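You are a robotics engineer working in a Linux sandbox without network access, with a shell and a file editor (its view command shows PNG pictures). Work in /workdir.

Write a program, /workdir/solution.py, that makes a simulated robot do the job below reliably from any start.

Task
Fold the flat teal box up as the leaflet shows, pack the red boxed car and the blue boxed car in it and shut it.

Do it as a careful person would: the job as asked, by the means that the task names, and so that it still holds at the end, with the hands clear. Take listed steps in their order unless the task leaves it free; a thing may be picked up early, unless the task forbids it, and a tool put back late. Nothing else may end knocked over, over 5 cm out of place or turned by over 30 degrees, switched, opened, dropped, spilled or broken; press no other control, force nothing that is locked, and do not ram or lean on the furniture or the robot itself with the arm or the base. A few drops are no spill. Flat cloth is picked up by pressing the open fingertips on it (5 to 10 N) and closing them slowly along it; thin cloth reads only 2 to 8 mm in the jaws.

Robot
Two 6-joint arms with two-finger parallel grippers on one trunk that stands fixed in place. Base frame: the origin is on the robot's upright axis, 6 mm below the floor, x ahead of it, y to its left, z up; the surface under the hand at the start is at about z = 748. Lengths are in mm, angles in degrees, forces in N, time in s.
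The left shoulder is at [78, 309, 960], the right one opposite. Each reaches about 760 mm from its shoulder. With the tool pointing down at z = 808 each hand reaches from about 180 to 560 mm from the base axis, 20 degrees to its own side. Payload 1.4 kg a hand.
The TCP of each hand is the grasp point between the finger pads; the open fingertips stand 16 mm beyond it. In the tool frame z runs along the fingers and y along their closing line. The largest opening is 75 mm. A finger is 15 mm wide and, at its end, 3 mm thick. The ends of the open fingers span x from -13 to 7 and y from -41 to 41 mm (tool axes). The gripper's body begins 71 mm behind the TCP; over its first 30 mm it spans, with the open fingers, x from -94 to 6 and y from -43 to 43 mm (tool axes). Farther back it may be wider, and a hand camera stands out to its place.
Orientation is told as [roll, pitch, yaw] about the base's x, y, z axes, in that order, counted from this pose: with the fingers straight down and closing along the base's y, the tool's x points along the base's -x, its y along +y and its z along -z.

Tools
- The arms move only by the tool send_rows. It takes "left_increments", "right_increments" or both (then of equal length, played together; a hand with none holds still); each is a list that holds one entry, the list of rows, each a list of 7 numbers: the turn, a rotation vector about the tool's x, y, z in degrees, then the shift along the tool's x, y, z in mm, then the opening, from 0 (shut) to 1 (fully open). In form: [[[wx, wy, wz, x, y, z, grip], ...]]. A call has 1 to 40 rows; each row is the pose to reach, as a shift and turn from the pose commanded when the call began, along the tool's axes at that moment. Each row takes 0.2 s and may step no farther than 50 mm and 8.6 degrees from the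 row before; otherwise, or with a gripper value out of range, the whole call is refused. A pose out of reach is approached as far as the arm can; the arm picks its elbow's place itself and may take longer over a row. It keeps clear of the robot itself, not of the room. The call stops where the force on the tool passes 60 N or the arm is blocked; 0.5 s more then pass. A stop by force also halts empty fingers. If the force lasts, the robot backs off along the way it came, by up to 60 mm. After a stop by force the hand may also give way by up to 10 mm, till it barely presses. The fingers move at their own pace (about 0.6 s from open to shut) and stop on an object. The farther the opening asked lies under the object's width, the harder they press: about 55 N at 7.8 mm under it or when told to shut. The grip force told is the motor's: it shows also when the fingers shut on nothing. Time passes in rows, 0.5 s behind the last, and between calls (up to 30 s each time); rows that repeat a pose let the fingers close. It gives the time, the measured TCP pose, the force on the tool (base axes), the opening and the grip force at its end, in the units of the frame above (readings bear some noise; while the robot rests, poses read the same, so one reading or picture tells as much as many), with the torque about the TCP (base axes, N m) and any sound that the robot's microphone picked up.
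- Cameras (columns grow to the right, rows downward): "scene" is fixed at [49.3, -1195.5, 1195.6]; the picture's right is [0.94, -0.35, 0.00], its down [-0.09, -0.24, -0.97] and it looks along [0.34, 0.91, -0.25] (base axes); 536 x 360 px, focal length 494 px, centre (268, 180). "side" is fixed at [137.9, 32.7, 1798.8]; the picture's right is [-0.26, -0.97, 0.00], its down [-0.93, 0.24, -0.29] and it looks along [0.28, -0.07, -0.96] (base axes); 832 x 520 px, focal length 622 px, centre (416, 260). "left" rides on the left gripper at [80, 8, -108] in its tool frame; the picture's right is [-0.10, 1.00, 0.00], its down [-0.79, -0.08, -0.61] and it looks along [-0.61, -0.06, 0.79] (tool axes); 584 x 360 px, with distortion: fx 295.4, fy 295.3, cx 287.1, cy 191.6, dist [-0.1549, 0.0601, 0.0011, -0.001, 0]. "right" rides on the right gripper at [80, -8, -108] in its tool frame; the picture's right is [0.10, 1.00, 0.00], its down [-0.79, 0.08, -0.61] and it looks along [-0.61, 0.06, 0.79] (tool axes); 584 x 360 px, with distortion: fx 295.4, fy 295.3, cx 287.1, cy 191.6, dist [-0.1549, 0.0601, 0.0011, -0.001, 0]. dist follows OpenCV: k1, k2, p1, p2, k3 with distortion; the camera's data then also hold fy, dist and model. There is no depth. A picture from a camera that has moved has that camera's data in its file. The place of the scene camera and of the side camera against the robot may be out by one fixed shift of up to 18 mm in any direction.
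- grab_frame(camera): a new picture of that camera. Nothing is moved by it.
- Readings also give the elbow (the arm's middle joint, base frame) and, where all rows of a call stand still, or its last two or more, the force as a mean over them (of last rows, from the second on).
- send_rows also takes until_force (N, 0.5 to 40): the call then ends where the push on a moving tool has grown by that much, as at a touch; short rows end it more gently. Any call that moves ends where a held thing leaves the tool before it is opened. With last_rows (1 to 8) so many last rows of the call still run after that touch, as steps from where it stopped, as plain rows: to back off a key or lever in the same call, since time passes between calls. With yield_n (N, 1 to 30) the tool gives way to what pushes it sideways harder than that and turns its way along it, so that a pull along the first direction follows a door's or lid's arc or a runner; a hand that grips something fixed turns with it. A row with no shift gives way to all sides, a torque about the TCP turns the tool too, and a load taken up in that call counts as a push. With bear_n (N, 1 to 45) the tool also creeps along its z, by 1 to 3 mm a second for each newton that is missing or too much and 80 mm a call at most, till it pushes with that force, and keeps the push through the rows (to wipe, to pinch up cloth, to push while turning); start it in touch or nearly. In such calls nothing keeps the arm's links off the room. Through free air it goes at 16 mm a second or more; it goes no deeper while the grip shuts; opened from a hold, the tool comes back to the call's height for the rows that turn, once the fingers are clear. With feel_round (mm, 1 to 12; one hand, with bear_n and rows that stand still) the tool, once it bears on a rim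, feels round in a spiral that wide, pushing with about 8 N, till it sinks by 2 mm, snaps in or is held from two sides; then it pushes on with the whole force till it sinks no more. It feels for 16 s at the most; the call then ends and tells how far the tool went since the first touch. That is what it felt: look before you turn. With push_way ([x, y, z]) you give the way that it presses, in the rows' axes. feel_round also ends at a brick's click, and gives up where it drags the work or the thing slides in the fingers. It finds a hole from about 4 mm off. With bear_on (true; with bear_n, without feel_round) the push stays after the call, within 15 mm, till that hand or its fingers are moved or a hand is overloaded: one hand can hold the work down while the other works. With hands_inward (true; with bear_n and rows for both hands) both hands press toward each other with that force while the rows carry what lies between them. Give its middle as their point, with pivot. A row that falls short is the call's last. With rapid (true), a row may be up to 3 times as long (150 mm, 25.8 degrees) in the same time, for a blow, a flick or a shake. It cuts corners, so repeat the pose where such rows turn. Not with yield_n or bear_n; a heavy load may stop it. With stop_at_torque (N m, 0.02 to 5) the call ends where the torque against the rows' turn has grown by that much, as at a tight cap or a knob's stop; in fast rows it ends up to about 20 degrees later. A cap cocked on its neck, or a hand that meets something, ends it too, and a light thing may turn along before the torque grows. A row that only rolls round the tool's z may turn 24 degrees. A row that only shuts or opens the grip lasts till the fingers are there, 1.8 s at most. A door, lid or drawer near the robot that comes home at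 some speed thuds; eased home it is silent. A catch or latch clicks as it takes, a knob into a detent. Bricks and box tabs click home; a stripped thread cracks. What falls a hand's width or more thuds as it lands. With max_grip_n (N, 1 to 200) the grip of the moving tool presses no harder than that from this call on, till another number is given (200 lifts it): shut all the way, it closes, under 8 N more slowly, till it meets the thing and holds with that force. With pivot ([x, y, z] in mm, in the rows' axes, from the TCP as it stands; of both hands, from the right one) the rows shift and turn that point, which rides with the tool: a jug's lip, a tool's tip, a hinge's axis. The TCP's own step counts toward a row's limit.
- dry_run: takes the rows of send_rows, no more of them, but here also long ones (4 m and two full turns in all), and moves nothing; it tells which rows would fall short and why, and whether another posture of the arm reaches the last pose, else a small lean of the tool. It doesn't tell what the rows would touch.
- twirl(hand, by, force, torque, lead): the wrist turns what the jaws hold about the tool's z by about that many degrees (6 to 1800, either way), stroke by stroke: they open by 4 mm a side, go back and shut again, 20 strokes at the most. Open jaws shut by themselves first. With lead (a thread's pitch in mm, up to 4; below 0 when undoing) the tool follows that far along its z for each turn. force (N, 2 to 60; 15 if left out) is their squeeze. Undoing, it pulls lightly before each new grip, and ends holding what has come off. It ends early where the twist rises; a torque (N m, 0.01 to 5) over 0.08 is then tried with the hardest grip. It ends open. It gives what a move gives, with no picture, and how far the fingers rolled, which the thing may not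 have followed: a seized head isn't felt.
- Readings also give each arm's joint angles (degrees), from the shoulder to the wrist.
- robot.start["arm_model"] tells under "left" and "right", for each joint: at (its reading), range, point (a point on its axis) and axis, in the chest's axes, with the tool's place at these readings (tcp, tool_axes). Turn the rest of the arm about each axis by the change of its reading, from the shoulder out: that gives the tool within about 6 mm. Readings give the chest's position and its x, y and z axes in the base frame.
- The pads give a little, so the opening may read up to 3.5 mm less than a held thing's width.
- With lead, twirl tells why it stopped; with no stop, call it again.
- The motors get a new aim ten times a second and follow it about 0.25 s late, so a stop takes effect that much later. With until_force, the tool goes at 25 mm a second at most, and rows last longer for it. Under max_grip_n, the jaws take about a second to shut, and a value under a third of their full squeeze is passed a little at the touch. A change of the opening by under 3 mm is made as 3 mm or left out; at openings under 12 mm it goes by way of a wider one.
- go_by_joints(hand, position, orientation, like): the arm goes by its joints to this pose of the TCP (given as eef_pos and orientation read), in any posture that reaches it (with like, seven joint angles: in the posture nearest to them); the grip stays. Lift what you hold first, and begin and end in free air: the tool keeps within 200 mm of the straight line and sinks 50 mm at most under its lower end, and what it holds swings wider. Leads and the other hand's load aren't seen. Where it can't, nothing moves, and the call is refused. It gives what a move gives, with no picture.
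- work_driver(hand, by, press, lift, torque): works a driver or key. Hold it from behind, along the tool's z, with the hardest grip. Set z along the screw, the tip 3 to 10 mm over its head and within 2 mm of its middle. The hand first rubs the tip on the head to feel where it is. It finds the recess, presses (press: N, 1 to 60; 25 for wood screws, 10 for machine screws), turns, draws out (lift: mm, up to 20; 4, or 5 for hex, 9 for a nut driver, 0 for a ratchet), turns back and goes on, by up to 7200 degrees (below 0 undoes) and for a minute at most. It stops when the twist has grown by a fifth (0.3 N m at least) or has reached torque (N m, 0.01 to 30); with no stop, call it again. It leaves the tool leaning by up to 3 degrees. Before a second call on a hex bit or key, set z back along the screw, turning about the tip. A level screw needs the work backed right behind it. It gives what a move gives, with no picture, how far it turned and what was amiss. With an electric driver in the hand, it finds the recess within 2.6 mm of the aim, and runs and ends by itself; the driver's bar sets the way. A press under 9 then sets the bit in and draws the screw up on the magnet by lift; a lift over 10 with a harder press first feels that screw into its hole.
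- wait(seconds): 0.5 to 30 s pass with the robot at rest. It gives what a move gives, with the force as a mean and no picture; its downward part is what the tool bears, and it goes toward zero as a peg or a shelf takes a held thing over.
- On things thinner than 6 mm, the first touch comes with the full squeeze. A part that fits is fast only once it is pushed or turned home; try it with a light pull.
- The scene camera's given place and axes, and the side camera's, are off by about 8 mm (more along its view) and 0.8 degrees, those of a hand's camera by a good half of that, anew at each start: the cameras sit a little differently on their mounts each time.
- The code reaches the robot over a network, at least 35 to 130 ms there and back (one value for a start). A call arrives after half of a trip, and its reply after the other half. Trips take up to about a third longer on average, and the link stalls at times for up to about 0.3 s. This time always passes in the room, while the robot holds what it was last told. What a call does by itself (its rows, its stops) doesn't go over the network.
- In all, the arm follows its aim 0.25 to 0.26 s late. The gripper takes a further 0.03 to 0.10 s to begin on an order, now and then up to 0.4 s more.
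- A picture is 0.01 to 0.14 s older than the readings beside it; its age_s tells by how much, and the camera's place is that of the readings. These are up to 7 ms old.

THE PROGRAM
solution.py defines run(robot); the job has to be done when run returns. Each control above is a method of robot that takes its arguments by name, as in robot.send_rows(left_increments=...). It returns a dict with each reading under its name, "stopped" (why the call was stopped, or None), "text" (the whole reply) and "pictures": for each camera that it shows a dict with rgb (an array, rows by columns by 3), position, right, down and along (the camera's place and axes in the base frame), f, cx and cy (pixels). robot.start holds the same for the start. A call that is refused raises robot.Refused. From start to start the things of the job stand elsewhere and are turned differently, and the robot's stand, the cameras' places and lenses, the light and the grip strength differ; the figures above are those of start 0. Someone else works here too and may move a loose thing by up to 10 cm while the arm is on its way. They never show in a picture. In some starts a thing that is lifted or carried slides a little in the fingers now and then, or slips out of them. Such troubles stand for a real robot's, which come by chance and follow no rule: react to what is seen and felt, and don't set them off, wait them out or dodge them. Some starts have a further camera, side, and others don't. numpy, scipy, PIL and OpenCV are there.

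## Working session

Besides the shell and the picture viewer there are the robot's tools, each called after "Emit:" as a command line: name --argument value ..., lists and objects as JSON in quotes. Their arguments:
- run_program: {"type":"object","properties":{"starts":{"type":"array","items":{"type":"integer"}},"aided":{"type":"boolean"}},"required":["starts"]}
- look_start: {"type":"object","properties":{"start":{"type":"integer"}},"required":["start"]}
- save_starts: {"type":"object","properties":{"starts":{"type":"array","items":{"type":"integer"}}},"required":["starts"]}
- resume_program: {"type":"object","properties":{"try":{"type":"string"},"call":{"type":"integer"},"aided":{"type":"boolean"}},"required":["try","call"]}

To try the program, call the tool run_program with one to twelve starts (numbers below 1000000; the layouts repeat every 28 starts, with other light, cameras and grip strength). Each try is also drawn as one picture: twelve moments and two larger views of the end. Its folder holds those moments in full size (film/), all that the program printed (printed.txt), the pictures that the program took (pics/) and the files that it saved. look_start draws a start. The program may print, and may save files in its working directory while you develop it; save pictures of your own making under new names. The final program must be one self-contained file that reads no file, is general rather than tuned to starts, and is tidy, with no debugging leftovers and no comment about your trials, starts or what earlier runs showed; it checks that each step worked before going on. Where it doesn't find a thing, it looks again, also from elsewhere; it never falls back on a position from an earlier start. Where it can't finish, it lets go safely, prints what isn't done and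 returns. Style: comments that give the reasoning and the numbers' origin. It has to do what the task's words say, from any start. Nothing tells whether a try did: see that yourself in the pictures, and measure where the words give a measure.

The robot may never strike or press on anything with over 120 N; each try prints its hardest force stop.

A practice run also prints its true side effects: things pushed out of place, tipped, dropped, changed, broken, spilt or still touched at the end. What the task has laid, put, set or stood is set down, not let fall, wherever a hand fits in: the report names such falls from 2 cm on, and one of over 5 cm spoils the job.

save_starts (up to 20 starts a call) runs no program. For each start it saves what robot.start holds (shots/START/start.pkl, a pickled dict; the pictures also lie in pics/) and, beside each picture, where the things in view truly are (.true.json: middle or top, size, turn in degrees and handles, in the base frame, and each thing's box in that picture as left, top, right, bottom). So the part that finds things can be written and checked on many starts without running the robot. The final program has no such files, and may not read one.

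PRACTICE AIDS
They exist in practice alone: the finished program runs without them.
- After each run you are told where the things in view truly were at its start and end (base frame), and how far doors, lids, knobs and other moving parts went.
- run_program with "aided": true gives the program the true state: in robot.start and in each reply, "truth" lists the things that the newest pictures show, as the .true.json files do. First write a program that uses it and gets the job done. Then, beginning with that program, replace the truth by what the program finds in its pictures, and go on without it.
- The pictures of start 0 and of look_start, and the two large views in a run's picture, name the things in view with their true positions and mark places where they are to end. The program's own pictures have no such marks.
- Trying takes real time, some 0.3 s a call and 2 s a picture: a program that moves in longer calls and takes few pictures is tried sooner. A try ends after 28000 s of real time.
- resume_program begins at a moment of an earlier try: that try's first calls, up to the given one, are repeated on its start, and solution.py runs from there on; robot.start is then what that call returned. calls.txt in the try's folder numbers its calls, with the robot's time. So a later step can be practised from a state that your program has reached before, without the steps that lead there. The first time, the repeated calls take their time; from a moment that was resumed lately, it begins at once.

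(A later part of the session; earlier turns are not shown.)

```bash
cd /workdir && sed -n 1,520p final.py
```

```text
"""Fold a flat roll-end mailer box, pack two boxed toy cars in it and shut it.

Units are mm, degrees, N and s.  The box frame has its origin on the table
under the middle of the box's floor, u toward the lid, v to the left, z up.

The arms are soft and their readings are degrees off, so the program
  * calibrates both arms against the flat blank with the hand cameras,
  * follows the box and the angle of each crease with a model of its panels,
  * pushes by adding to each command the joint deflection that the push needs.
"""
import re
from collections import namedtuple
from contextlib import suppress
from itertools import product

import cv2
import numpy as np
from scipy.ndimage import map_coordinates
from scipy.optimize import least_squares
from scipy.spatial.transform import Rotation


class Trouble(Exception):
    """A step did not come out as it should."""


def expect(condition, complaint):
    if not condition:
        raise Trouble(complaint)


# ---------------------------------------------------------------- geometry

U, V, Z = np.eye(3)
NOTHING = np.zeros(3)


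def vec(*x):
    return np.array(x, float)


def norm(v):
    return float(np.linalg.norm(v))


def sin(a):
    return np.sin(np.radians(a))


def cos(a):
    return np.cos(np.radians(a))


def atan(y, x):
    return np.degrees(np.arctan2(y, x))


def wrap(a, period=360):
    return (a + period / 2) % period - period / 2


def heading(a):
    """Level unit vector at the angle a from the first axis."""
    return vec(cos(a), sin(a), 0)


def turn(rotvec):
    return cv2.Rodrigues(np.radians(np.asarray(rotvec, float)))[0]


def rotvec(R):
    return Rotation.from_matrix(R).as_rotvec(degrees=True)


def sweep(a, b, step):
    """Values after a up to b, no farther apart than step."""
    return np.linspace(a, b, int(abs(b - a) / step) + 2)[1:]


def tool(camera, lean=0, toward=0):
    """Tool axes: fingers down, the camera's side at the heading `camera`,
    the wrist leaning by `lean` to the heading `toward`."""
    x = heading(camera)
    return turn(np.cross(Z, heading(toward)) * lean) @ np.array([x, np.cross(-Z, x), -Z]).T


class Frame(namedtuple('Frame', 'origin yaw')):
    """A level frame on the table."""

    @property
    def axes(self):
        return turn(Z * self.yaw)

    def to_base(self, p):
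        return self.origin + np.asarray(p, float) @ self.axes.T

    def from_base(self, p):
        return (p - self.origin) @ self.axes


# -------------------------------------------------------------------- arms

Pose = namedtuple('Pose', 'p R opening wrench')
OPEN = 75.0
TIP = 16.0                                  # fingertips beyond the TCP
STIFFNESS = vec(80, 80, 80, 10, 10, 10)     # N m/rad: deflection against force read
LEAD = 182                                  # a command 200 mm ahead of the tool counts as blocked
# Balls that cover a hand: x, z (tool frame) and radius.
HAND_BALLS = ((-20, -25, 45), (-44, -65, 62), (-44, -130, 42), (-44, -180, 45), (85, -120, 28), (35, -140, 25))
SHELF_EDGE = vec(168, 893)                  # x and z of the robot's own shelf under its shoulders
MID_POSTURE = vec(25, 40, 95, 45, 90, 0)
# Spread of an arm's errors: joint zeros (degrees), joint scales (degrees per
# radian), sag (degrees per N m), and the camera's mount (mm, degrees).
ERROR_SPREAD = vec(1.5, 1.5, 1.5, 4, 2, 4, .5, 1, .5, .5, .5, .2,
                   .001, .08, .1, .4, .6, .1, 4, 4, 4, .4, .4, .4)


def braced(hold, push):
    """The hold, taking up most of the level part of the other hand's push."""
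    force = -0.8 * push.wrench[:3] * (1, 1, 0)
    return hold._replace(wrench=hold.wrench + np.r_[force, np.cross(push.p - hold.p, force) * Z])


class Arm:
    """Kinematics, calibration and commanded state of one arm."""

    JOINTS = [0, 1, 3, 4, 5, 6]             # the third reading is a fixed joint
    neighbour = ()                          # the other arm where it parks

    def __init__(self, link, name):
        self.link, self.name = link, name
        self.sign = 1 if name == 'left' else -1
        start = link.reply
        model, chest = start['arm_model'][name], vec(*start['chest position'])
        self.zero, self.range, points, axes = (
            np.array(model[k], float)[self.JOINTS] for k in ('at', 'range', 'point', 'axis'))
        self.points = points + chest
        self.axes = axes / np.linalg.norm(axes, axis=1, keepdims=True)
        self.tcp = vec(*model['tcp']) + chest
        self.tool_axes = Rotation.from_matrix(np.array(model['tool_axes']).T).as_matrix()
        self.mid_load = self.own_weight(MID_POSTURE)
        self.errors = np.zeros(len(ERROR_SPREAD))
        self.frame = Frame(NOTHING, 0.0)    # the box frame as this arm sees it
        self.q = self.zero
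        self.read(start)
        self.bias = np.zeros(6)
        self.rebase(min(OPEN, self.width))

    # Kinematics

    def chain(self, q):
        """TCP, tool axes, and a point and the axis of each joint."""
        R, t, points, axes = np.eye(3), NOTHING, [], []
        for point, axis, angle in zip(self.points, self.axes, q - self.zero):
            points.append(R @ point + t)
            axes.append(R @ axis)
            R = R @ turn(axis * angle)
            t = points[-1] - R @ point
        return R @ self.tcp + t, R @ self.tool_axes, np.array(points), np.array(axes)

    def jacobian(self, q):
        p, _, points, axes = self.chain(q)
        return np.vstack([np.cross(axes, p - points).T, axes.T])

    def inverse(self, p, R, q=None):
        """Joint angles for a tool pose, and how far they miss it."""
        if q is None:
            swing = atan(*(p - self.points[0])[1::-1])
            roll = self.sign * wrap(atan(R[1, 0], R[0, 0]) - swing - 180)
            q = vec(-self.sign * swing, 35, 90, 50, 90, roll)
        scale = vec(1, 1, 1, 200, 200, 200)  # a radian counts as 200 mm
        for _ in range(60):
            p_now, R_now = self.chain(q)[:2]
            miss = scale * np.r_[p - p_now, np.radians(rotvec(R @ R_now.T))]
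            if norm(miss) < 0.03:
                break
            J = scale[:, None] * self.jacobian(q)
            step = np.degrees(np.linalg.solve(J.T @ J + 25 * np.eye(6), J.T @ miss))
            q = q + step * min(1, 20 / abs(step).max())
        return q, norm(miss)

    def margin(self, q):
        return np.minimum(q - self.range[:, 0], self.range[:, 1] - q).min()

    # Calibration: true joint angles = readings + zero, scale and sag errors

    def own_weight(self, q):
        """Joint torques from rough link masses; only their trend matters."""
        p, R, at, axes = self.chain(q)
        centres = np.array([(at[1] + at[2]) / 2, (at[2] + at[3]) / 2, (at[3] + at[4]) / 2,
                            at[4], p + R @ vec(-40, 0, -85)])
        kg = vec(1, 1, .4, .4, .8)
        moments = [kg[max(j - 1, 0):] @ (centres[max(j - 1, 0):] - at[j]) for j in range(6)]
        return np.sum(axes * np.cross(moments, -9.81e-3 * Z), axis=1)

    def error_terms(self, q):
        return np.array([np.ones(6), np.radians(q - MID_POSTURE), self.own_weight(q) - self.mid_load])

    def offset(self, q):
        return (self.errors[:18].reshape(3, 6) * self.error_terms(q)).sum(0)

    def pose(self):
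        """Where the tool truly is."""
        return self.chain(self.q + self.offset(self.q))[:2]

    def mount(self, errors=None):
        """The camera's place and axes in the tool frame."""
        errors = self.errors if errors is None else errors
        axes = turn(Z * (90 + 5.59 * self.sign)) @ turn(U * -37.76)
        return vec(80, 8 * self.sign, -108) + errors[18:21], axes @ turn(errors[21:])

    def joints_for(self, pose, q=None):
        """Readings at which the tool truly has this pose, and the command
        that also makes it push with the pose's wrench."""
        true, miss = self.inverse(pose.p, pose.R, None if q is None else q + self.offset(q))
        q = true - self.offset(true - self.offset(true))
        J = self.jacobian(q)
        give = J.T @ pose.wrench / 1000 / STIFFNESS
        command = q + self.bias + np.degrees(give) * LEAD / max(LEAD, norm(J[:3] @ give))
        expect(miss < 1 and self.margin(command) > 1, f'the {self.name} hand cannot reach {pose.p.round()}')
        return q, command

    # State

    def read(self, reply):
        self.reading = vec(*reply[self.name + '_eef_pos']), vec(*reply[self.name + '_orientation'])
        R = Rotation.from_euler('xyz', self.reading[1], degrees=True).as_matrix() @ tool(180)
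        # The pose is told more finely than the joint angles are.
        self.q = self.inverse(self.reading[0], R, vec(*reply[self.name + '_joint angles'])[self.JOINTS])[0]
        self.width, self.squeeze = reply[self.name + '_grip_width'], reply[self.name + '_finger_force']

    def rebase(self, opening):
        """The robot now commands the measured pose."""
        self.sent = self.q
        self.aim = Pose(*self.pose(), opening, np.zeros(6))

    def recalibrate(self, errors):
        self.errors = errors
        q = self.sent - self.bias
        self.aim = Pose(*self.chain(q + self.offset(q))[:2], self.aim.opening, np.zeros(6))

    def trim(self):
        """In free air, take part of the gap between command and reading into
        later commands; the rest is joint friction, which changes sides."""
        self.bias = self.bias + 0.4 * (self.sent - self.q - self.bias)

    # Poses and moves in the box frame

    @staticmethod
    def fingertip(R, gap, side):
        """From the TCP to the point between the fingertips, or to the tip of
        the finger that lies toward `side`."""
        return R @ vec(0, 0 if side is None else np.sign(R[:, 1] @ side) * (gap / 2 + 1), TIP)

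    def at(self, point, R, gap=0, side=None, force=NOTHING, opening=None):
        """Pose with a fingertip at `point` that pushes with `force`.  The jaws
        are `gap` apart; a smaller `opening` makes them squeeze."""
        axes = self.frame.axes
        lever, force = axes @ self.fingertip(R, gap, side), axes @ force
        return Pose(self.frame.to_base(point) - lever, axes @ R,
                    gap if opening is None else opening, np.r_[force, np.cross(lever, force)])

    def tip(self, side=None):
        p, R = self.pose()
        return self.frame.from_base(p) + self.fingertip(self.frame.axes.T @ R, self.width, side)

    def go(self, *poses, **how):
        self.link.move({self: poses}, **how)

    def travel(self, pose, rest=1):
        self.link.travel({self: pose}, rest)

    def jaws(self, opening, grip=None, rest=0):
        self.go(self.aim._replace(opening=opening), grip=grip, rest=rest)

    def nip(self, order):
        """Shut to an opening from well apart, since smaller changes are left out."""
        self.jaws(order + 7)
        self.jaws(order)
        return self.width

    def feel_shut(self, width, force):
        """Shut on a frail thing, a millimetre farther each time, until it is held with `force`.

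        A force limit will not do: the jaws keep it in steps of 3 mm, which
        crush a weak carton.  They also take such a step where they end 0.5 mm
        short of an order.  As they travel whole millimetres from where they
        last touched, the order has to be the widest that gives its millimetre.
        """
        order = None
        for _ in range(18):
            if order is None or self.squeeze > 0.35:
                free = self.nip(width + 2)
                order = free + 0.25
                for more in (0.25, 0.12, 0.06):
                    order += more * (self.nip(order + more) < free + 0.5)
                order -= 2.05
            order -= 1
            width = self.nip(order)
            if self.squeeze > force:
                return
        raise Trouble('nothing is between the fingers')

    @property
    def holding(self):
        return self.squeeze > 0.8 and self.width > 1

    def shove(self, point, way, R, force, limit, gap, side, holds=()):
        """Push a fingertip to a point, harder along `way` while it lags, up to
        `limit` N.  Returns the force that it took; the arm gives 5 mm per N.
        `holds` has the arm and pose of a hand that keeps the box from sliding."""
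        for _ in range(5):
            push = self.at(point, R, gap, side, way * force)
            self.link.move({self: [push], **{arm: [braced(hold, push)] for arm, hold in holds}}, step=6, rest=1)
            lag, before = (point - self.tip(side)) @ way, force
            force = min(limit, force + np.clip(lag / 5, -1, 2))
            if force < before + 0.5:
                break
        return force

    def balls(self, q):
        """Centres and radii of balls that cover the hand and the forearm."""
        p, R, joints, _ = self.chain(q)
        return ([(p + R @ vec(x, 0, z), radius) for x, z, radius in HAND_BALLS]
                + [(centre, 40) for centre in np.linspace(joints[2], joints[3], 6)])

    def can_reach(self, *poses, elbow=5):
        """With room to spare in the joints, the elbow bent, and clear of the shelf and the parked arm."""
        def clear(centre, radius):
            return (norm(np.maximum(centre[::2] - SHELF_EDGE, 0)) > radius + 8
                    and all(norm(centre - c) > radius + r + 50 for c, r in self.neighbour))

        try:
            return all(self.margin(q) > 5 and q[2] > elbow and all(clear(*ball) for ball in self.balls(q))
                       for pose in poses for q in self.joints_for(pose))
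        except Trouble:
            return False


class Link:
    """Turns poses into rows, and keeps track of what the robot was told."""

    def __init__(self, robot):
        self.robot, self.reply = robot, robot.start
        self.arms = Arm(self, 'left'), Arm(self, 'right')
        self.clicks = 0

    def call(self, control, **arguments):
        try:
            self.reply = getattr(self.robot, control)(**arguments)
        except self.robot.Refused as refusal:
            raise Trouble(f'{control} was refused: {refusal}') from None
        self.clicks += sum(sounds.count('click') for sounds in re.findall('heard:.*', self.reply['text']))
        for arm in self.arms:
            arm.read(self.reply)

    def wait(self, seconds):
        self.call('wait', seconds=seconds)

    def picture(self, arm):
        return self.robot.grab_frame(camera=arm.name)['pictures'][arm.name]

    def move(self, ways, step=30, swing=7, rest=0, **how):
        """Straight lines through the poses of each arm, in step with each
        other.  A row spans `step` mm, `swing` degrees and 2.5 N at most."""
        paths = {arm: [arm.aim] for arm in ways}
        for k in range(max(map(len, ways.values()))):
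            legs = {arm: (paths[arm][-1], way[min(k, len(way) - 1)]) for arm, way in ways.items()}
            rows = max(max(norm(b.p - a.p) / step, norm(rotvec(a.R.T @ b.R)) / swing,
                           norm((b.wrench - a.wrench)[:3]) / 2.5, 1) for a, b in legs.values())
            for arm, (a, b) in legs.items():
                paths[arm] += [Pose(a.p + t * (b.p - a.p), a.R @ turn(t * rotvec(a.R.T @ b.R)),
                                    a.opening + t * (b.opening - a.opening),
                                    a.wrench + t * (b.wrench - a.wrench))
                               for t in np.linspace(0, 1, int(np.ceil(rows - 1e-6)) + 1)[1:]]
        commands = {}
        for arm, path in paths.items():
            q, commands[arm] = arm.q, []
            for pose in path[1:]:
                q, command = arm.joints_for(pose, q)
                commands[arm].append((command, pose.opening))
        self.play(commands, rest, **how)
        for arm, path in paths.items():
            arm.aim = path[-1]

    def travel(self, goals, rest=1, **how):
        """A long move through free air.  It is straight in the joints, so the
        wrist never has to roll through its stop."""
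        self.play({arm: [(arm.joints_for(pose)[1], pose.opening)] for arm, pose in goals.items()}, rest, **how)
        for arm, pose in goals.items():
            arm.aim = pose

    @staticmethod
    def spaced(commands):
        """The joint commands, with more between those too far apart for a row."""
        rows = {arm: [(arm.sent, None)] for arm in commands}
        for step in zip(*commands.values()):
            rates = [arm.jacobian(q) @ (end - rows[arm][-1][0]) for arm, (end, _) in zip(rows, step)
                     for q in np.linspace(rows[arm][-1][0], end, 3)]
            count = 1 + int(max(max(norm(np.radians(r[:3])) / 33, norm(r[3:]) / 7.3) for r in rates))
            for arm, (end, opening) in zip(rows, step):
                rows[arm] += [(q, opening) for q in np.linspace(rows[arm][-1][0], end, count + 1)[1:]]
        return {arm: rows[arm][1:] for arm in rows}

    def play(self, commands, rest=0, grip=None):
        """Send joint commands as rows, 40 to a call."""
        todo = self.spaced({arm: rows + rows[-1:] * rest for arm, rows in commands.items()})
        options, stops = {} if grip is None else {'max_grip_n': grip}, 0
        holding = [arm for arm in self.arms if arm.holding]
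        while any(todo.values()):
            self.call('send_rows', **options, **{
                arm.name + '_increments': [self.increments(arm, rows[:40])] for arm, rows in todo.items()})
            stop = re.search('.*commanded pose is now the measured|.*out of reach.*', self.reply['text'])
            if not stop:
                for arm, rows in todo.items():
                    arm.sent, todo[arm] = rows[:40][-1][0], rows[40:]
                continue
            why, row = stop[0], re.search(r'row (\d+)', stop[0])
            for arm in todo if 'out of reach' in why else self.arms:
                arm.rebase(arm.aim.opening)
            # Go on where a row was missed by next to nothing, or the hands still hold what they held.
            harmless = 'short by 0.0 mm' in why or 'held thing' in why and all(arm.holding for arm in holding)
            stops += 1
            expect(stops < 5 and row and harmless, why)
            for arm, rows in todo.items():
                self.resync(arm)
                todo[arm] = rows[min(int(row[1]), len(rows)) - 1:]
            todo = self.spaced(todo)

    @staticmethod
    def increments(arm, rows):
        p0, R0 = arm.chain(arm.sent)[:2]
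        poses = [(arm.chain(q), np.clip(opening / OPEN, 0, 1)) for q, opening in rows]
        return [np.r_[rotvec(R0.T @ R), R0.T @ (p - p0), grip].tolist() for (p, R, _, _), grip in poses]

    def resync(self, arm):
        """Rows are relative, so a call that is cut short leaves the commanded pose
        in doubt.  An absolute move to where the hand is makes it known again."""
        q = arm.q
        self.call('go_by_joints', hand=arm.name, position=arm.reading[0].tolist(),
                  orientation=arm.reading[1].tolist(), like=list(self.reply[arm.name + '_joint angles']))
        arm.rebase(arm.aim.opening)
        arm.sent = q



# --------------------------------------------------------- model of the box

CARD = 3.0


class Panel:
    """A convex piece of card, hinged on its parent along a line that lies
    `hinge` mm from the origin toward `out`.  Positive angles fold it up."""

    def __init__(self, parent, out, hinge, outline):
        self.parent, self.out, self.hinge = parent, out, hinge
        self.pivot, self.axis = out * hinge + Z * CARD / 2, np.cross(out, Z)
        self.corners = np.c_[outline, np.zeros(len(outline))]
        self.length = (self.corners @ out).max() - hinge
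        self.sides = np.roll(self.corners, -1, axis=0) - self.corners
        normals = np.cross(self.sides, Z) / np.linalg.norm(self.sides, axis=1, keepdims=True)
        normals *= np.sign(normals[0] @ (self.corners[0] - self.corners.mean(0)))
        self.normals = np.vstack([normals, Z, -Z])
        self.limits = np.r_[np.sum(normals * self.corners, axis=1), CARD, 0]

    def covers(self, points):
        return np.all(points @ self.normals[:-2].T <= self.limits[:-2], axis=-1)


def cut_pattern():
    """The blank, as measured in rectified close-ups."""
    def both(*half):
        return list(half) + [(u, -v) for u, v in half[::-1]]

    panels = {
        'floor': Panel(None, U, 0, both((69, 76.5), (-69, 76.5))),
        'front wall': Panel('floor', -U, 69, both((-69, 77.3), (-111.9, 77.3))),
        'wall top': Panel('front wall', -U, 111.9, both((-111.9, 74), (-118.8, 74))),
        'inner wall': Panel('wall top', -U, 118.8, both((-118.8, 74), (-160.3, 71.5))),
        'back wall': Panel('floor', U, 69, both((69, 76.5), (112.1, 76.5))),
        'lid': Panel('back wall', U, 112.1, both((112.1, 72.3), (240.5, 72.3))),
        'flap': Panel('lid', U, 240.5, both((240.5, 67), (276.3, 55))),
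    }
    for side, s in (('left', 1), ('right', -1)):
        wall = side + ' wall'
        for name, parent, out, hinge, outline in (
                (' wall', 'floor', s * V, 76.5, [(-66.5, 76.5), (66.5, 76.5), (66.5, 120), (-66.5, 120)]),
                (' front ear', wall, -U, 65.6, [(-65.6, 80), (-65.6, 118.2), (-102, 118.2), (-121, 108), (-121, 80)]),
                (' back ear', wall, U, 65.6, [(65.6, 80), (65.6, 118), (98, 118), (116.3, 108), (116.3, 80)]),
                (' tab', 'inner wall', -U, 160.3, [(-160.3, 59.5), (-163.2, 59.5), (-163.2, 25.5), (-160.3, 25.5)]),
                (' slot', 'floor', U, 0, [(-64.6, 24), (-59.6, 24), (-59.6, 60.3), (-64.6, 60.3)]),
                (' wing', 'lid', s * V, 71.8, [(120, 71.8), (234, 71.8), (222, 106.8), (157, 106.8),
                                               (145, 100.5), (135, 94), (126, 85.5), (121.5, 79)])):
            panels[side + name] = Panel(parent, out, hinge, np.array(outline) * (1, s))
        panels[side + ' slot'].limits[-2] += 0.05       # a slot is drawn as a patch on the floor
    return panels


def lineage(name):
    return [name] + lineage(PANELS[name].parent) if name else []


def teal_faces(name):
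    """Both faces and the creases are teal; cut edges show the brown flutes."""
    panel = PANELS[name]
    beside = panel.corners + panel.sides / 2 + panel.normals[:-2]
    creases = np.any([other.covers(beside) for other in PANELS.values()], axis=0)
    return np.r_[creases, True, True] & ('slot' not in name)


def edge_samples(pitch=4):
    """Panel number, place and direction of points along every edge."""
    samples = [(k, corner + side * t + Z * z, side / norm(side))
               for k, panel in enumerate(PANELS.values())
               for corner, side in zip(panel.corners, panel.sides)
               for t in np.linspace(0, 1, int(norm(side) / pitch) + 2)[1:-1]
               for z in (0, CARD)]
    return map(np.array, zip(*samples))
```

```bash
cd /workdir && sed -n 520,1080p final.py
```

```text
PANELS = cut_pattern()
NAMES = list(PANELS)
TEAL_FACES = [teal_faces(name) for name in NAMES]
TURNS_WITH = np.array([[hinge in lineage(name) for hinge in NAMES] for name in NAMES])
EDGE_PANEL, EDGE_POINT, EDGE_WAY = edge_samples()
# Points on the backs of the shut fingers, from their tips, in the tool's axes.
SHUT_FINGERS = np.array([(x, s * np.interp(z, (0, 16, 36, 56), (2.2, 5, 11, 19)), -z)
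                         for z in range(0, 60, 2) for s in (-1, 1)
                         for x in np.linspace(-np.interp(z, (0, 51, 68), (5, 55, 94)), 5.5, 8)])


class Shape:
    """The panels in the box frame, at given crease angles."""

    def __init__(self, angles):
        self.places = {None: (np.eye(3), NOTHING)}
        for name, panel in PANELS.items():
            R, t = self.places[panel.parent]
            folded = R @ turn(panel.axis * angles.get(name, 0))
            self.places[name] = folded, t + (R - folded) @ panel.pivot
        self.R, self.t = (np.array([self.places[name][k] for name in NAMES]) for k in (0, 1))

    def spot(self, name, reach, along, z):
        """The point of a panel `reach` from its crease and `along` that crease,
        z above its outer face; and the way in which folding moves it."""
        panel, (R, t) = PANELS[name], self.places[name]
        return R @ (panel.out * (panel.hinge + reach) + abs(panel.axis) * along + Z * z) + t, R[:, 2]

    def touch(self, name, reach, along, R):
        """Like spot, for the tips of shut fingers that just touch the outer face."""
        panel, (point, normal) = PANELS[name], self.spot(name, reach, along, 0)
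        fingers = SHUT_FINGERS @ R.T @ self.places[name][0]
        over = panel.covers(fingers + panel.out * (panel.hinge + reach) + abs(panel.axis) * along)
        return point - normal * fingers[over, 2].max(), normal

    def cast(self, eye, points):
        """Whether the rays from the eye through the points first meet teal."""
        teal, depth = np.zeros(len(points), bool), np.full(len(points), np.inf)
        for panel, faces, R, t in zip(PANELS.values(), TEAL_FACES, self.R, self.t):
            normals = panel.normals @ R.T
            rate = normals @ (points - eye).T + 1e-9
            cross = (panel.limits - normals @ (eye - t))[:, None] / rate
            entries = np.where(rate < 0, cross, 0)
            entry = entries.max(0)
            hit = (entry < np.where(rate > 0, cross, np.inf).min(0)) & (entry < depth)
            teal[hit], depth[hit] = faces[entries[:, hit].argmax(0)], entry[hit]
        return teal

    def edges(self, eye, width, wanted):
        """The wanted edge samples that the eye sees between teal and something
        else, both at least `width` radians wide: their numbers, places and
        directions, and the way from the teal side to the other."""
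        points = np.einsum('nij,nj->ni', self.R[EDGE_PANEL], EDGE_POINT) + self.t[EDGE_PANEL]
        index = np.flatnonzero(wanted(points))
        points, ways = points[index], np.einsum('nij,nj->ni', self.R[EDGE_PANEL[index]], EDGE_WAY[index])
        distance = np.linalg.norm(points - eye, axis=1)
        across = np.cross(ways, points - eye)
        across /= np.linalg.norm(across, axis=1, keepdims=True)
        offsets = np.array([-width * distance, -0.2 + 0 * distance, 0.2 + 0 * distance, width * distance])
        teal = self.cast(eye, (points + offsets[..., None] * across).reshape(-1, 3)).reshape(4, -1)
        keep = (teal[0] == teal[1]) & (teal[1] != teal[2]) & (teal[2] == teal[3])
        across[teal[2]] *= -1
        return index[keep], points[keep], ways[keep], across[keep]


# ----------------------------------------------------------- seeing the box

Fit = namedtuple('Fit', 'frame angles axes origin covariance found share seen')
# Outline of a finger: z, x of its back, its thickness (tool frame).
FINGER = ((17, -7, 3), (-20, -42, 12), (-58, -94, 29))
# How far a fit may stray from the expected tilts, yaw (degrees) and x, y, z.
CALIBRATED = vec(.3, .3, 4, 12, 12, 1.2)
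UNCALIBRATED = vec(10, 10, 10, 60, 60, 60)


def sample(image, pixels):
    return map_coordinates(image, np.moveaxis(pixels, -1, 0)[::-1], order=1, mode='nearest')


class View:
    """A hand camera's picture, with the camera's place at that moment."""

    def __init__(self, arm, picture):
        self.arm, self.q, self.lens = arm, arm.q, picture
        self.locate()
        self.rgb = picture['rgb'].astype(np.float32)
        r, g, b = np.moveaxis(cv2.GaussianBlur(self.rgb, (0, 0), 0.6), 2, 0)
        self.cyan = (g + b) / 2 - r
        # +1 on teal in any light; -1 on wood, grey and the blue car.
        teal = (self.cyan - 2.5 * np.maximum(b - 1.3 * g, 0)) / (r + g + b + 30)
        # Slits and far cut edges are too thin to lose the colour: they count by their dip.
        around = cv2.morphologyEx(self.cyan, cv2.MORPH_CLOSE, np.ones((7, 7)))
        dip = (around - self.cyan) / (abs(around) + 12)
        self.teal = np.maximum(np.minimum((teal - 0.055) / 0.045, 1) - 4 * np.maximum(dip - 0.15, 0), -1)
        self.free = self.not_robot()

    def locate(self):
        """Work out the camera's place with the arm's present calibration."""
        (p, R, _, _), (place, axes) = self.arm.chain(self.q + self.arm.offset(self.q)), self.arm.mount()
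        self.eye, self.axes, self.tip = p + R @ place, R @ axes, p + TIP * R[:, 2]

    def in_lens(self, points):
        """Pixels of points in the camera's frame; far off for those out of view."""
        k1, k2, p1, p2, _ = self.lens['dist']
        depth = np.maximum(points[..., 2], 1e-3)
        x, y = points[..., 0] / depth, points[..., 1] / depth
        rr = np.minimum(x * x + y * y, 3)
        x, y = np.clip(x, -9, 9), np.clip(y, -9, 9)
        radial = 1 + rr * (k1 + k2 * rr) + 2 * (p1 * y + p2 * x)
        return np.stack([self.lens['f'] * (x * radial + p2 * rr) + self.lens['cx'] - 0.5,
                         self.lens['fy'] * (y * radial + p1 * rr) + self.lens['cy'] - 0.5], axis=-1)

    def pixels(self, points):
        return self.in_lens((points - self.eye) @ self.axes)

    @staticmethod
    def lookup(image, pixels):
        column, row = np.moveaxis(np.rint(pixels).astype(int), -1, 0)
        return image[row.clip(0, image.shape[0] - 1), column.clip(0, image.shape[1] - 1)]

    def not_robot(self):
        free = np.zeros(self.teal.shape, np.uint8)
        free[1:300, 1:-1] = 1               # the gripper's body fills the rows below
        for arm in self.arm.link.arms:
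            p, R = arm.pose()
            for s in (-1, 1):
                finger = np.array([(x, s * (arm.width / 2 + y), z) for z, back, thick in FINGER
                                   for x in (back, 7) for y in (0, thick)]) @ R.T + p
                if ((finger - self.eye) @ self.axes[:, 2]).min() > 30:
                    cv2.fillConvexPoly(free, cv2.convexHull(self.pixels(finger).astype(np.int32)), 0)
            for centre, radius in arm.balls(arm.q + arm.offset(arm.q)) if arm is not self.arm else ():
                depth = (centre - self.eye) @ self.axes[:, 2]
                if depth > radius:
                    cv2.circle(free, self.pixels(centre).astype(int).tolist(),
                               int(1.15 * radius * self.lens['f'] / depth), 0, -1)
        return cv2.erode(free, np.ones((9, 9), np.uint8)) > 0

    def normals(self, points, ways, across):
        pixels = self.pixels(points)
        normals = (self.pixels(points + ways) - pixels)[:, ::-1] * (1, -1)
        normals *= np.sum(normals * (self.pixels(points + across) - pixels), axis=1, keepdims=True)
        return pixels, normals / (np.linalg.norm(normals, axis=1, keepdims=True) + 1e-12)

    @staticmethod
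    def drops(image, pixels, normals, offsets):
        """By how much the image falls over 2 px, at offsets along the normals."""
        at = pixels[:, None] + normals[:, None] * offsets[..., None]
        return sample(image, at - normals[:, None]) - sample(image, at + normals[:, None])

    def find_edges(self, pixels, normals, reach):
        """Offsets along the normals to where the teal ends, and which were found."""
        offsets = np.arange(-reach, reach + 0.1, 0.5)
        drops = self.drops(self.teal, pixels, normals, offsets)
        drops *= self.lookup(self.free, pixels[:, None] + normals[:, None] * offsets[:, None])
        best = np.argmax(drops * np.exp(-0.5 * (offsets / reach) ** 2), axis=1)
        # The unscaled colour difference tells the exact place: blur doesn't shift it.
        near = offsets[best, None] + np.arange(-2, 2.1, 0.5)
        weights = self.drops(self.cyan, pixels, normals, near)
        weights = np.maximum(weights - 0.6 * weights.max(1, keepdims=True), 1e-6)
        return np.sum(weights * near, 1) / weights.sum(1), drops[np.arange(len(best)), best] > 0.6

    def match(self, shape, axes, origin, reach, panels=True):
        """The model's edges in view, and where the picture has them."""
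        index, points, ways, across = shape.edges(
            (self.eye - origin) @ axes, 1.7 / self.lens['f'],
            lambda points: panels & self.lookup(self.free, self.pixels(points @ axes.T + origin)))
        points = points @ axes.T + origin
        pixels, normals = self.normals(points, ways @ axes.T, across @ axes.T)
        return (index, points, pixels, normals) + self.find_edges(pixels, normals, reach)

    def search(self, frame, angles, reach, swing, step):
        """The frame within `reach` and `swing` that has most teal just inside
        the box's outline and least just outside, with that score."""
        eye, margin = frame.from_base(self.eye), 1.1 * step
        _, points, _, across = Shape(angles).edges(eye, margin / norm(eye), lambda points: points[:, 0] < np.inf)
        every = len(points) // 90 + 1
        probes = np.array([points - margin * across, points + margin * across])[:, ::every]
        grid = np.arange(-reach, reach + 0.1, step)
        shifts = np.array([(x, y, 0) for x in grid for y in grid])
        teal, best = cv2.GaussianBlur(self.teal, (0, 0), 1.5) * self.free, []
        for yaw in np.linspace(-swing, swing, 2 * int(swing / step * 2) + 1):
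            turned = Frame(frame.origin, frame.yaw + yaw)
            inside, outside = self.lookup(teal, self.pixels(turned.to_base(probes)[:, None] + shifts[:, None]))
            # An outline across plain card or plain table counts against a place.
            scores = (np.sum(inside - outside - 0.6 * abs(inside * outside), axis=1)
                      - np.linalg.norm(shifts, axis=1) / step / 3 - abs(yaw) / step)
            best.append((scores.max(), Frame(frame.origin + shifts[scores.argmax()], turned.yaw)))
        return max(best, key=lambda b: b[0])

    def scan(self, fit, name, low, high):
        """The angle of one crease at which most edges are where they should be."""
        k = NAMES.index(name)
        panels = (TURNS_WITH[:, k] | TURNS_WITH[k])[EDGE_PANEL]

        def score(angle):
            offsets, found = self.match(Shape({**fit.angles, name: angle}), fit.axes, fit.origin, 4, panels)[4:]
            return np.sum(found * np.exp(-0.5 * (offsets / 2) ** 2) - 0.35) - 0.01 * abs(angle - fit.angles[name])

        return max(np.arange(low, high + 1, 2.0), key=score)

    def fit(self, frame, angles, spread=CALIBRATED, play=None, reaches=(10, 6, 4, 2.5, 2.5), skip=()):
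        """Refine the box's pose and crease angles on the edges.  `play` tells by
        how much each crease may have changed; panels in `skip` are left out.
        The pose turns about the fingertip, where it has to be right."""
        spread = np.r_[spread, [(play or {}).get(name, 0.01) for name in NAMES]]
        panels = ~TURNS_WITH[:, [NAMES.index(name) for name in skip]].any(1)[EDGE_PANEL]
        x = np.zeros(len(spread))

        def state():
            R = turn(x[:3])
            return (R @ frame.axes, self.tip + R @ (frame.origin - self.tip) + x[3:6],
                    {name: angles.get(name, 0) + change for name, change in zip(NAMES, x[6:])})

        for reach in reaches:
            axes, origin, now = state()
            shape = Shape(now)
            index, points, pixels, normals, offsets, found = self.match(shape, axes, origin, reach, panels)
            # Pixels that an edge shifts per mm that its point moves, then per unknown.
            rate = np.array([np.sum((self.pixels(points + e) - pixels) * normals, 1) for e in np.eye(3)]).T
            J = [np.radians(np.cross(points - self.tip, rate)), rate]
            for k, panel in enumerate(PANELS.values()):
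                pivot = axes @ (shape.R[k] @ panel.pivot + shape.t[k]) + origin
                J.append(np.radians(np.cross(points - pivot, rate) @ axes @ shape.R[k] @ panel.axis)
                         * TURNS_WITH[EDGE_PANEL[index], k])
            J, change = np.column_stack(J), np.zeros(len(x))
            for scale in (1, 0.5, 0.25, 0.25):
                # Neighbouring samples share their errors: each counts as good to 2 px.
                weights = found / (1 + ((offsets - J @ change) / (scale * reach)) ** 2) / 2 ** 2
                covariance = np.linalg.inv((J.T * weights) @ J + np.diag(spread ** -2))
                change = covariance @ ((J.T * weights) @ offsets - x / spread ** 2)
            x += change
        good = found & (abs(offsets - J @ change) < 1.3)
        axes, origin, now = state()
        yaw = frame.yaw + x[2]
        level = Frame(self.tip - turn(Z * yaw) @ axes.T @ (self.tip - origin), yaw)
        seen = dict(zip(NAMES, np.bincount(EDGE_PANEL[index], good, len(NAMES))))
        return Fit(level, now, axes, origin, covariance, good.sum(), good.sum() / max(len(good), 1), seen)


# -------------------------------------------------------------- calibration

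def finger_outline(s):
    """Corners of the end of a fully open finger; the first is its very tip."""
    return np.array([(x, s * (38.2 + y), z)
                     for z, front, back, thick in ((16, 4, -3, 2.2), (0, 4.5, -20, 5), (-12, 5, -32, 8.5))
                     for x in (front, back) for y in (0, thick)])


def find_fingertips(views):
    """Pairs of a fingertip and its pixel.  Over many views the fingers stay
    dark and grey, while what lies behind them averages bright and coloured."""
    view = views[0]
    image = np.mean([abs(v.cyan) + 0.3 * np.minimum(v.rgb.max(2), 130) for v in views], axis=0)
    place, axes = view.arm.mount(0 * ERROR_SPREAD)
    tips, reach = [], 32
    for s in (-1, 1):
        pixels = view.in_lens((finger_outline(s) - place) @ axes)
        left, top = pixels[0].astype(int) - (22, 10)
        finger = np.ones((34 * 8, 44 * 8), np.float32)
        cv2.fillConvexPoly(finger, cv2.convexHull(((pixels - (left, top) + 0.5) * 8).astype(np.int32)), 0)
        scores = cv2.matchTemplate(image[top - reach:top + 34 + reach, left - reach:left + 44 + reach],
                                   cv2.resize(finger, (44, 34), interpolation=cv2.INTER_AREA), cv2.TM_CCOEFF_NORMED)
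< truncated lines 265-267 >
... + 0.5) / 8 - 0.5 - reach))
    return tips


def calibrate(arms, sights):
    """Set the arms' errors so that all (view, fit) pairs see the blank in one
    level frame, and return that frame."""
    # Play in the joints adds 0.15 degrees and 0.6 mm to a fit's own doubt.
    play = np.diag(vec(.15, .15, .15, .6, .6, .6) ** 2)
    weights = [np.linalg.inv(np.linalg.cholesky(fit.covariance[:6, :6] + play)) for _, fit in sights]
    terms = [view.arm.error_terms(view.q) for view, _ in sights]
    views = {arm: [view for view, _ in sights if view.arm is arm] for arm in arms}
    tips = {arm: find_fingertips(views[arm]) for arm in arms}
    guess = sights[-1][1].frame

    def unpack(x):
        return (dict(zip(arms, x[4:].reshape(2, -1) * ERROR_SPREAD)),
                Frame(guess.origin + x[:3], guess.yaw + x[3]))

    def misfits(x):
        errors, frame = unpack(x)
        mounts = {arm: arm.mount(errors[arm]) for arm in arms}
        result = []
        for (view, fit), term, weight in zip(sights, terms, weights):
            p, R = view.arm.chain(view.q + (errors[view.arm][:18].reshape(3, 6) * term).sum(0))[:2]
            place, axes = mounts[view.arm]
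            change = R @ axes @ view.axes.T
            result.append(weight @ np.r_[rotvec(change @ fit.axes @ frame.axes.T),
                                         p + R @ place + change @ (view.tip - view.eye)
                                         - frame.to_base((view.tip - fit.origin) @ fit.axes)])
        for arm, (place, axes) in mounts.items():
            result += [(views[arm][0].in_lens((tip - place) @ axes) - pixel) / 0.3 for tip, pixel in tips[arm]]
        return result + [x[4:]]

    x = np.concatenate([np.zeros(4)] + [arm.errors / ERROR_SPREAD for arm in arms])
    for _ in range(3):
        now = np.concatenate(misfits(x))
        J = np.array([np.concatenate(misfits(x + 0.01 * e)) - now for e in np.eye(len(x))]).T / 0.01
        x -= np.linalg.lstsq(J, now, rcond=None)[0]
    errors, frame = unpack(x)
    expect(max(map(norm, misfits(x)[:len(sights)])) < 4, 'the blank moved while it was looked at')
    for arm in arms:
        arm.recalibrate(errors[arm])
    return frame


# ---------------------------------------------------------- seeing the cars

Car = namedtuple('Car', 'place yaw length score')
CAR_LENGTH, CAR_HEIGHT = 86, 28             # middle of the sizes; the width is 0.42 of the length
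CAR_SCORE = 0.45                            # a carton scores 0.5 to 1, other things of its colour less
# Points along the four sides of a carton, in lengths, with their outward normals.
CAR_RIM = np.array([(a, s * 0.21, 0, s) for s in (-1, 1) for a in np.linspace(-0.43, 0.43, 6)]
                   + [(s * 0.5, a, s, 0) for s in (-1, 1) for a in np.linspace(-0.16, 0.16, 6)])
# How white the print on a carton's top is: a car on a white panel, and a band with its name.
CAR_PRINT = vec(*map(int, '366533322223334553'
                          '398544444444445883'
                          '398222000002333883'
                          '399986312478888983'
                          '388888888888888883'
                          '211244444444441112'
                          '222244444444441122'))
CAR_TOP = np.array([(x / 18, y * 0.06) for y in range(-3, 4) for x in np.arange(-8.5, 9)])


def car_images(view, colour):
    """A tint that is high on the carton, also under glare, and low on the wood
    and its shadows; and the whiteness."""
    r, g, b = rgb = np.moveaxis(cv2.GaussianBlur(view.rgb, (0, 0), 0.7), 2, 0)
    if colour == 'red':
        tint = (r - g - 1.2 * np.maximum(g - b, 0)) / (r + g + 150)
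    else:
        tint = (b - np.maximum(g, r - 40)) / (b + g + 40)
    return tint, cv2.GaussianBlur(rgb.min(0), (0, 0), 1)


def outline_marks(view, tint, places, axes, length, margin):
    """How clearly the tint ends at each side of a carton, and how much of that side is in view."""
    rim, out = places[:, None] + length * CAR_RIM[:, :2] @ axes.T, CAR_RIM[:, 2:] @ axes.T
    # The outline runs along the foot of the sides in view and the top of the others.
    outline = rim + Z * CAR_HEIGHT * (np.sum((view.eye - rim) * out, axis=2, keepdims=True) < 0)
    pixels = view.pixels(np.array([outline + k * margin * out for k in (-1.2, -0.7, -0.2, 1.3)]))
    *inside, outside = sample(tint, pixels)             # one of the inner probes meets the top's thin border
    free = view.lookup(view.free, pixels[0])
    return np.array([np.tanh((np.max(inside, axis=0) - outside) / 0.1) * free, free]).reshape(2, -1, 4, 6).mean(3)


def print_marks(view, tint, white, places, axes, length):
    """How like the print a carton's top is, either way round, and how much of it is in view."""
    pixels = view.pixels(places[:, None] + Z * CAR_HEIGHT + length * CAR_TOP @ axes.T)
    free = view.lookup(view.free, pixels)
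    weights = free / (free.sum(1, keepdims=True) + 1e-6)

    def covariance(a, b):
        return np.sum(weights * a * b, -1) - np.sum(weights * a, -1) * np.sum(weights * b, -1)

    prints, white = np.array([[CAR_PRINT], [CAR_PRINT[::-1]]]), sample(white, pixels).astype(float)
    likeness = covariance(prints, white) / np.sqrt((covariance(prints, prints) + .1) * (covariance(white, white) + 20))
    coloured = np.clip(-covariance(prints, view.lookup(tint, pixels)) / 0.03, 0, 1)
    seen = np.tile(free.mean(1) ** 2, (2, 1))
    return np.array([(likeness * coloured * seen).T, seen.T])


def car_scores(images, places, yaw, length, margin):
    """How well a carton shows at each of the places, from 0 to 1.  The print
    counts most, since the outline is lost against a mat of the same colour."""
    axes = turn(Z * yaw)[:, :2]
    total, seen = sum(np.dstack([outline_marks(view, tint, places, axes, length, margin),
                                 print_marks(view, tint, white, places, axes, length)])
                      for view, (tint, white) in images.items()
                      if view.lookup(view.free, view.pixels(places + Z * CAR_HEIGHT / 2)).any())
    marks = total / np.maximum(seen, 1)
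    return np.sort(marks[:, :4], axis=1) @ vec(.12, .12, .08, .08) + 0.6 * marks[:, 4:].max(1)


def grid(centre, half, step):
    steps = np.arange(-half, half + 0.1, step)
    return centre + np.array([(x, y, 0) for x in steps for y in steps])


def find_car(views, colour, near, reach):
    """The likeliest carton of that colour within `reach` of `near`, at its height."""
    images, places = {view: car_images(view, colour) for view in views}, grid(near, reach, 5)
    places = places[np.any([view.lookup(cv2.dilate(tint, np.ones((35, 35))) * view.free > 0.07,
                                        view.pixels(places + Z * CAR_HEIGHT / 2))
                            for view, (tint, _) in images.items()], axis=0)]
    best = Car(near, 0, CAR_LENGTH, 0)
    if len(places) == 0:
        return best
    yaws = np.arange(0, 180, 10)
    scores = np.array([car_scores(images, places, yaw, CAR_LENGTH, 3.5) for yaw in yaws])
    for _ in range(2):
        k, at = np.unravel_index(scores.argmax(), scores.shape)
        fine = grid(places[at], 6, 1.5)
        for yaw, length in product(yaws[k] + np.arange(-7.5, 8, 2.5), CAR_LENGTH + vec(-7, -3.5, 0, 3.5, 7)):
            found = car_scores(images, fine, yaw, length, 1.5)
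            if found.max() > best.score:
                best = Car(fine[found.argmax()], yaw, length, found.max())
        scores[:, np.linalg.norm(places - places[at], axis=1) < 12] = -1
    return best

# ------------------------------------------------- keeping track of the work

# Views of the left hand, mirrored for the right: x and y looked at, the
# camera's heading, lean and its heading, distance.  The first is for parking.
SURVEY = ((430, 225, 160, 15, 160, 380), (430, 50, 135, 15, 135, 390),
          (430, 30, 85, 12, 110, 360), (420, 0, 185, 18, 125, 340))
CAR_VIEWS = ((470, 200, 175, 12, 170, 310), (320, 190, 100, 5, 60, 330), (260, 310, 50, 15, 270, 340),
             (340, 290, 150, -8, 150, 340), (540, 210, 200, 5, 150, 340))


class Bench:
    """What is known of the box and the cars, and the looks that keep it true."""

    def __init__(self, robot):
        self.link = Link(robot)
        self.arms = self.left, self.right = self.link.arms
        self.frame = Frame(vec(390, 0, 740), 0.0)       # the first search starts here
        self.angles = dict.fromkeys(NAMES, 0.0)
        self.loose = {}                                 # creases that can spring back, with their range
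        self.unsure = {}                                # those of them that were worked since last seen
        self.place = None                               # where the box should be: x, y, yaw
        self.holder = self.carrier = None               # the arm that holds a wall, or a car
        self.cars = {}

    def other(self, arm):
        return self.right if arm is self.left else self.left

    def on_table(self, x, y, yaw=0):
        return Frame(vec(x, y, self.frame.origin[2]), yaw)

    def viewpoint(self, arm, x, y, camera, lean, toward, distance):
        R = tool(arm.sign * camera, lean, arm.sign * toward)
        # This line of sight runs through the part of the picture that the hand leaves free.
        eye = self.on_table(x, arm.sign * y).origin - R @ vec(-.38, 0, .925) * distance
        return Pose(eye - R @ vec(80, 0, -108), R, OPEN, np.zeros(6))

    def view_from(self, arm, viewpoint):
        arm.travel(self.viewpoint(arm, *viewpoint))
        arm.trim()
        return View(arm, self.link.picture(arm))

    def park(self, *arms):
        self.link.travel({arm: self.viewpoint(arm, *SURVEY[0]) for arm in arms}, rest=0, grip=200)

    def survey(self):
        """Find the flat blank and the cars, and calibrate the arms on the blank."""
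        self.park(*self.arms)
        views, sights = [], []
        for arm in self.arms:
            views += [self.view_from(arm, viewpoint) for viewpoint in SURVEY]
            self.park(arm)
            self.other(arm).neighbour = arm.balls(arm.q)
        for view in views:
            frames = [view.search(self.on_table(390, 0, yaw), {}, 200, 30, 12) for yaw in range(-120, 181, 60)]
            fit = view.fit(max(frames, key=lambda f: f[0])[1], {}, UNCALIBRATED,
                           reaches=(24, 16, 12, 8, 5, 2.5, 2.5))
            if fit.share > 0.8 and fit.found > 100:
                sights.append((view, fit))
        expect(all(sum(view.arm is arm for view, _ in sights) >= 3 for arm in self.arms), 'the blank is not in sight')
        self.frame = calibrate(self.arms, sights)
        for view in views:
            view.locate()
        self.cars = {colour: find_car(views, colour, self.on_table(400, 180 * arm.sign).origin, 280)
                     for colour, arm in zip(('red', 'blue'), self.arms)}

    # The box

    def fit_box(self, view, frame):
        angles = dict(self.angles)
        play = {name: 3 if abs(angle) > 5 or name in self.unsure else 0.7 for name, angle in angles.items()}
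        fit = view.fit(frame, angles, play=play, skip=self.unsure)
        for name in filter(self.unsure.get, NAMES):
            angles[name] = fit.angles[name] = view.scan(fit, name, *self.unsure[name])
        if self.unsure:
            fit = view.fit(self.on_table(*fit.frame.origin[:2], fit.frame.yaw), angles, play=play,
                           reaches=(5, 3.5, 2.5, 2.5))
        return fit

    def look(self, arm):
        """Bring the box's place and its creases up to date from this hand's camera."""
        def merit(fit):
            return fit.found * fit.share

        view = View(arm, self.link.picture(arm))
        fit = max((self.fit_box(view, frame) for frame in
                   (self.frame, view.search(self.frame, self.angles, 32, 8, 4)[1])), key=merit)
        if fit.share < 0.7:
            wide = view.search(self.frame, self.angles, 126, 42, 7)[1]
            fit = max(fit, self.fit_box(view, view.search(wide, self.angles, 20, 8, 4)[1]), key=merit)
        expect(fit.share > 0.55 and fit.found > 30, 'the box does not look as it should')
        arm.frame, self.frame = fit.frame, self.on_table(*fit.frame.origin[:2], fit.frame.yaw)
        for name, doubt in zip(NAMES, np.sqrt(np.diag(fit.covariance))[6:]):
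            if doubt < 2.6 and name in self.loose:
                self.angles[name] = fit.angles[name]
                self.unsure.pop(name, None)
            elif name in self.unsure and abs(fit.angles[name]) < 15 and fit.seen[name] > 8:
                self.angles[name] = 0               # from above, a flat panel looks like a slightly raised one
        return view

    def find_box(self):
        """Look from farther off, with all loose creases in doubt."""
        for viewpoint, arm in product(SURVEY[:0:-1], self.arms):
            self.unsure = dict(self.loose)
            arm.travel(self.viewpoint(arm, *viewpoint))
            try:
                return self.look(arm)
            except Trouble:
                continue
            finally:
                self.park(arm)
        raise Trouble('the box is not in sight')

    def worked(self, name, peak):
        """Card that was bent to `peak` springs back to a good half of it."""
        self.angles[name] = max(self.angles[name], 0.58 * (peak - 14))
        high = np.clip(peak, self.loose.get(name, (0, 0))[1], 108)
        self.loose[name] = self.unsure[name] = (-40 if 'ear' in name else 0, high)

    def is_at(self, place, slack=1):
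        return (norm(self.frame.origin[:2] - place[:2]) < 16 * slack
                and abs(wrap(self.frame.yaw - place[2])) < 5 * slack)

    def hover(self, arm, point, R, gap=OPEN):
        """Go to a point above the work, look, and set the jaws."""
        arm.frame = self.frame
        self.link.travel({arm: arm.at(point, R, OPEN)}, rest=2, grip=200)
        arm.trim()
        view = self.look(arm)
        expect(not self.place or self.is_at(self.place, 2.5), 'the box has left its place')
        arm.go(arm.at(point, R, OPEN), arm.at(point, R, gap))
        return view

    # The cars

    def arm_for(self, colour):
        return self.left if colour == 'red' else self.right

    def seek_car(self, colour):
        """Unless a car's place is known, look from more and more places, on its own side first."""
        for arm in sorted(self.arms, key=lambda arm: arm is not self.arm_for(colour)):
            if self.cars[colour].score > CAR_SCORE:
                return
            views = []
            for viewpoint in CAR_VIEWS + SURVEY[1:3]:
                views.append(self.view_from(arm, viewpoint))
                self.cars[colour] = find_car(views, colour, self.on_table(400, 190 * arm.sign).origin, 300)
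                if self.cars[colour].score > CAR_SCORE + 0.08:
                    break
            self.park(arm)
        expect(self.cars[colour].score > CAR_SCORE, f'the {colour} car is not in sight')


# ------------------------------------------------ moving the box and the cars
```

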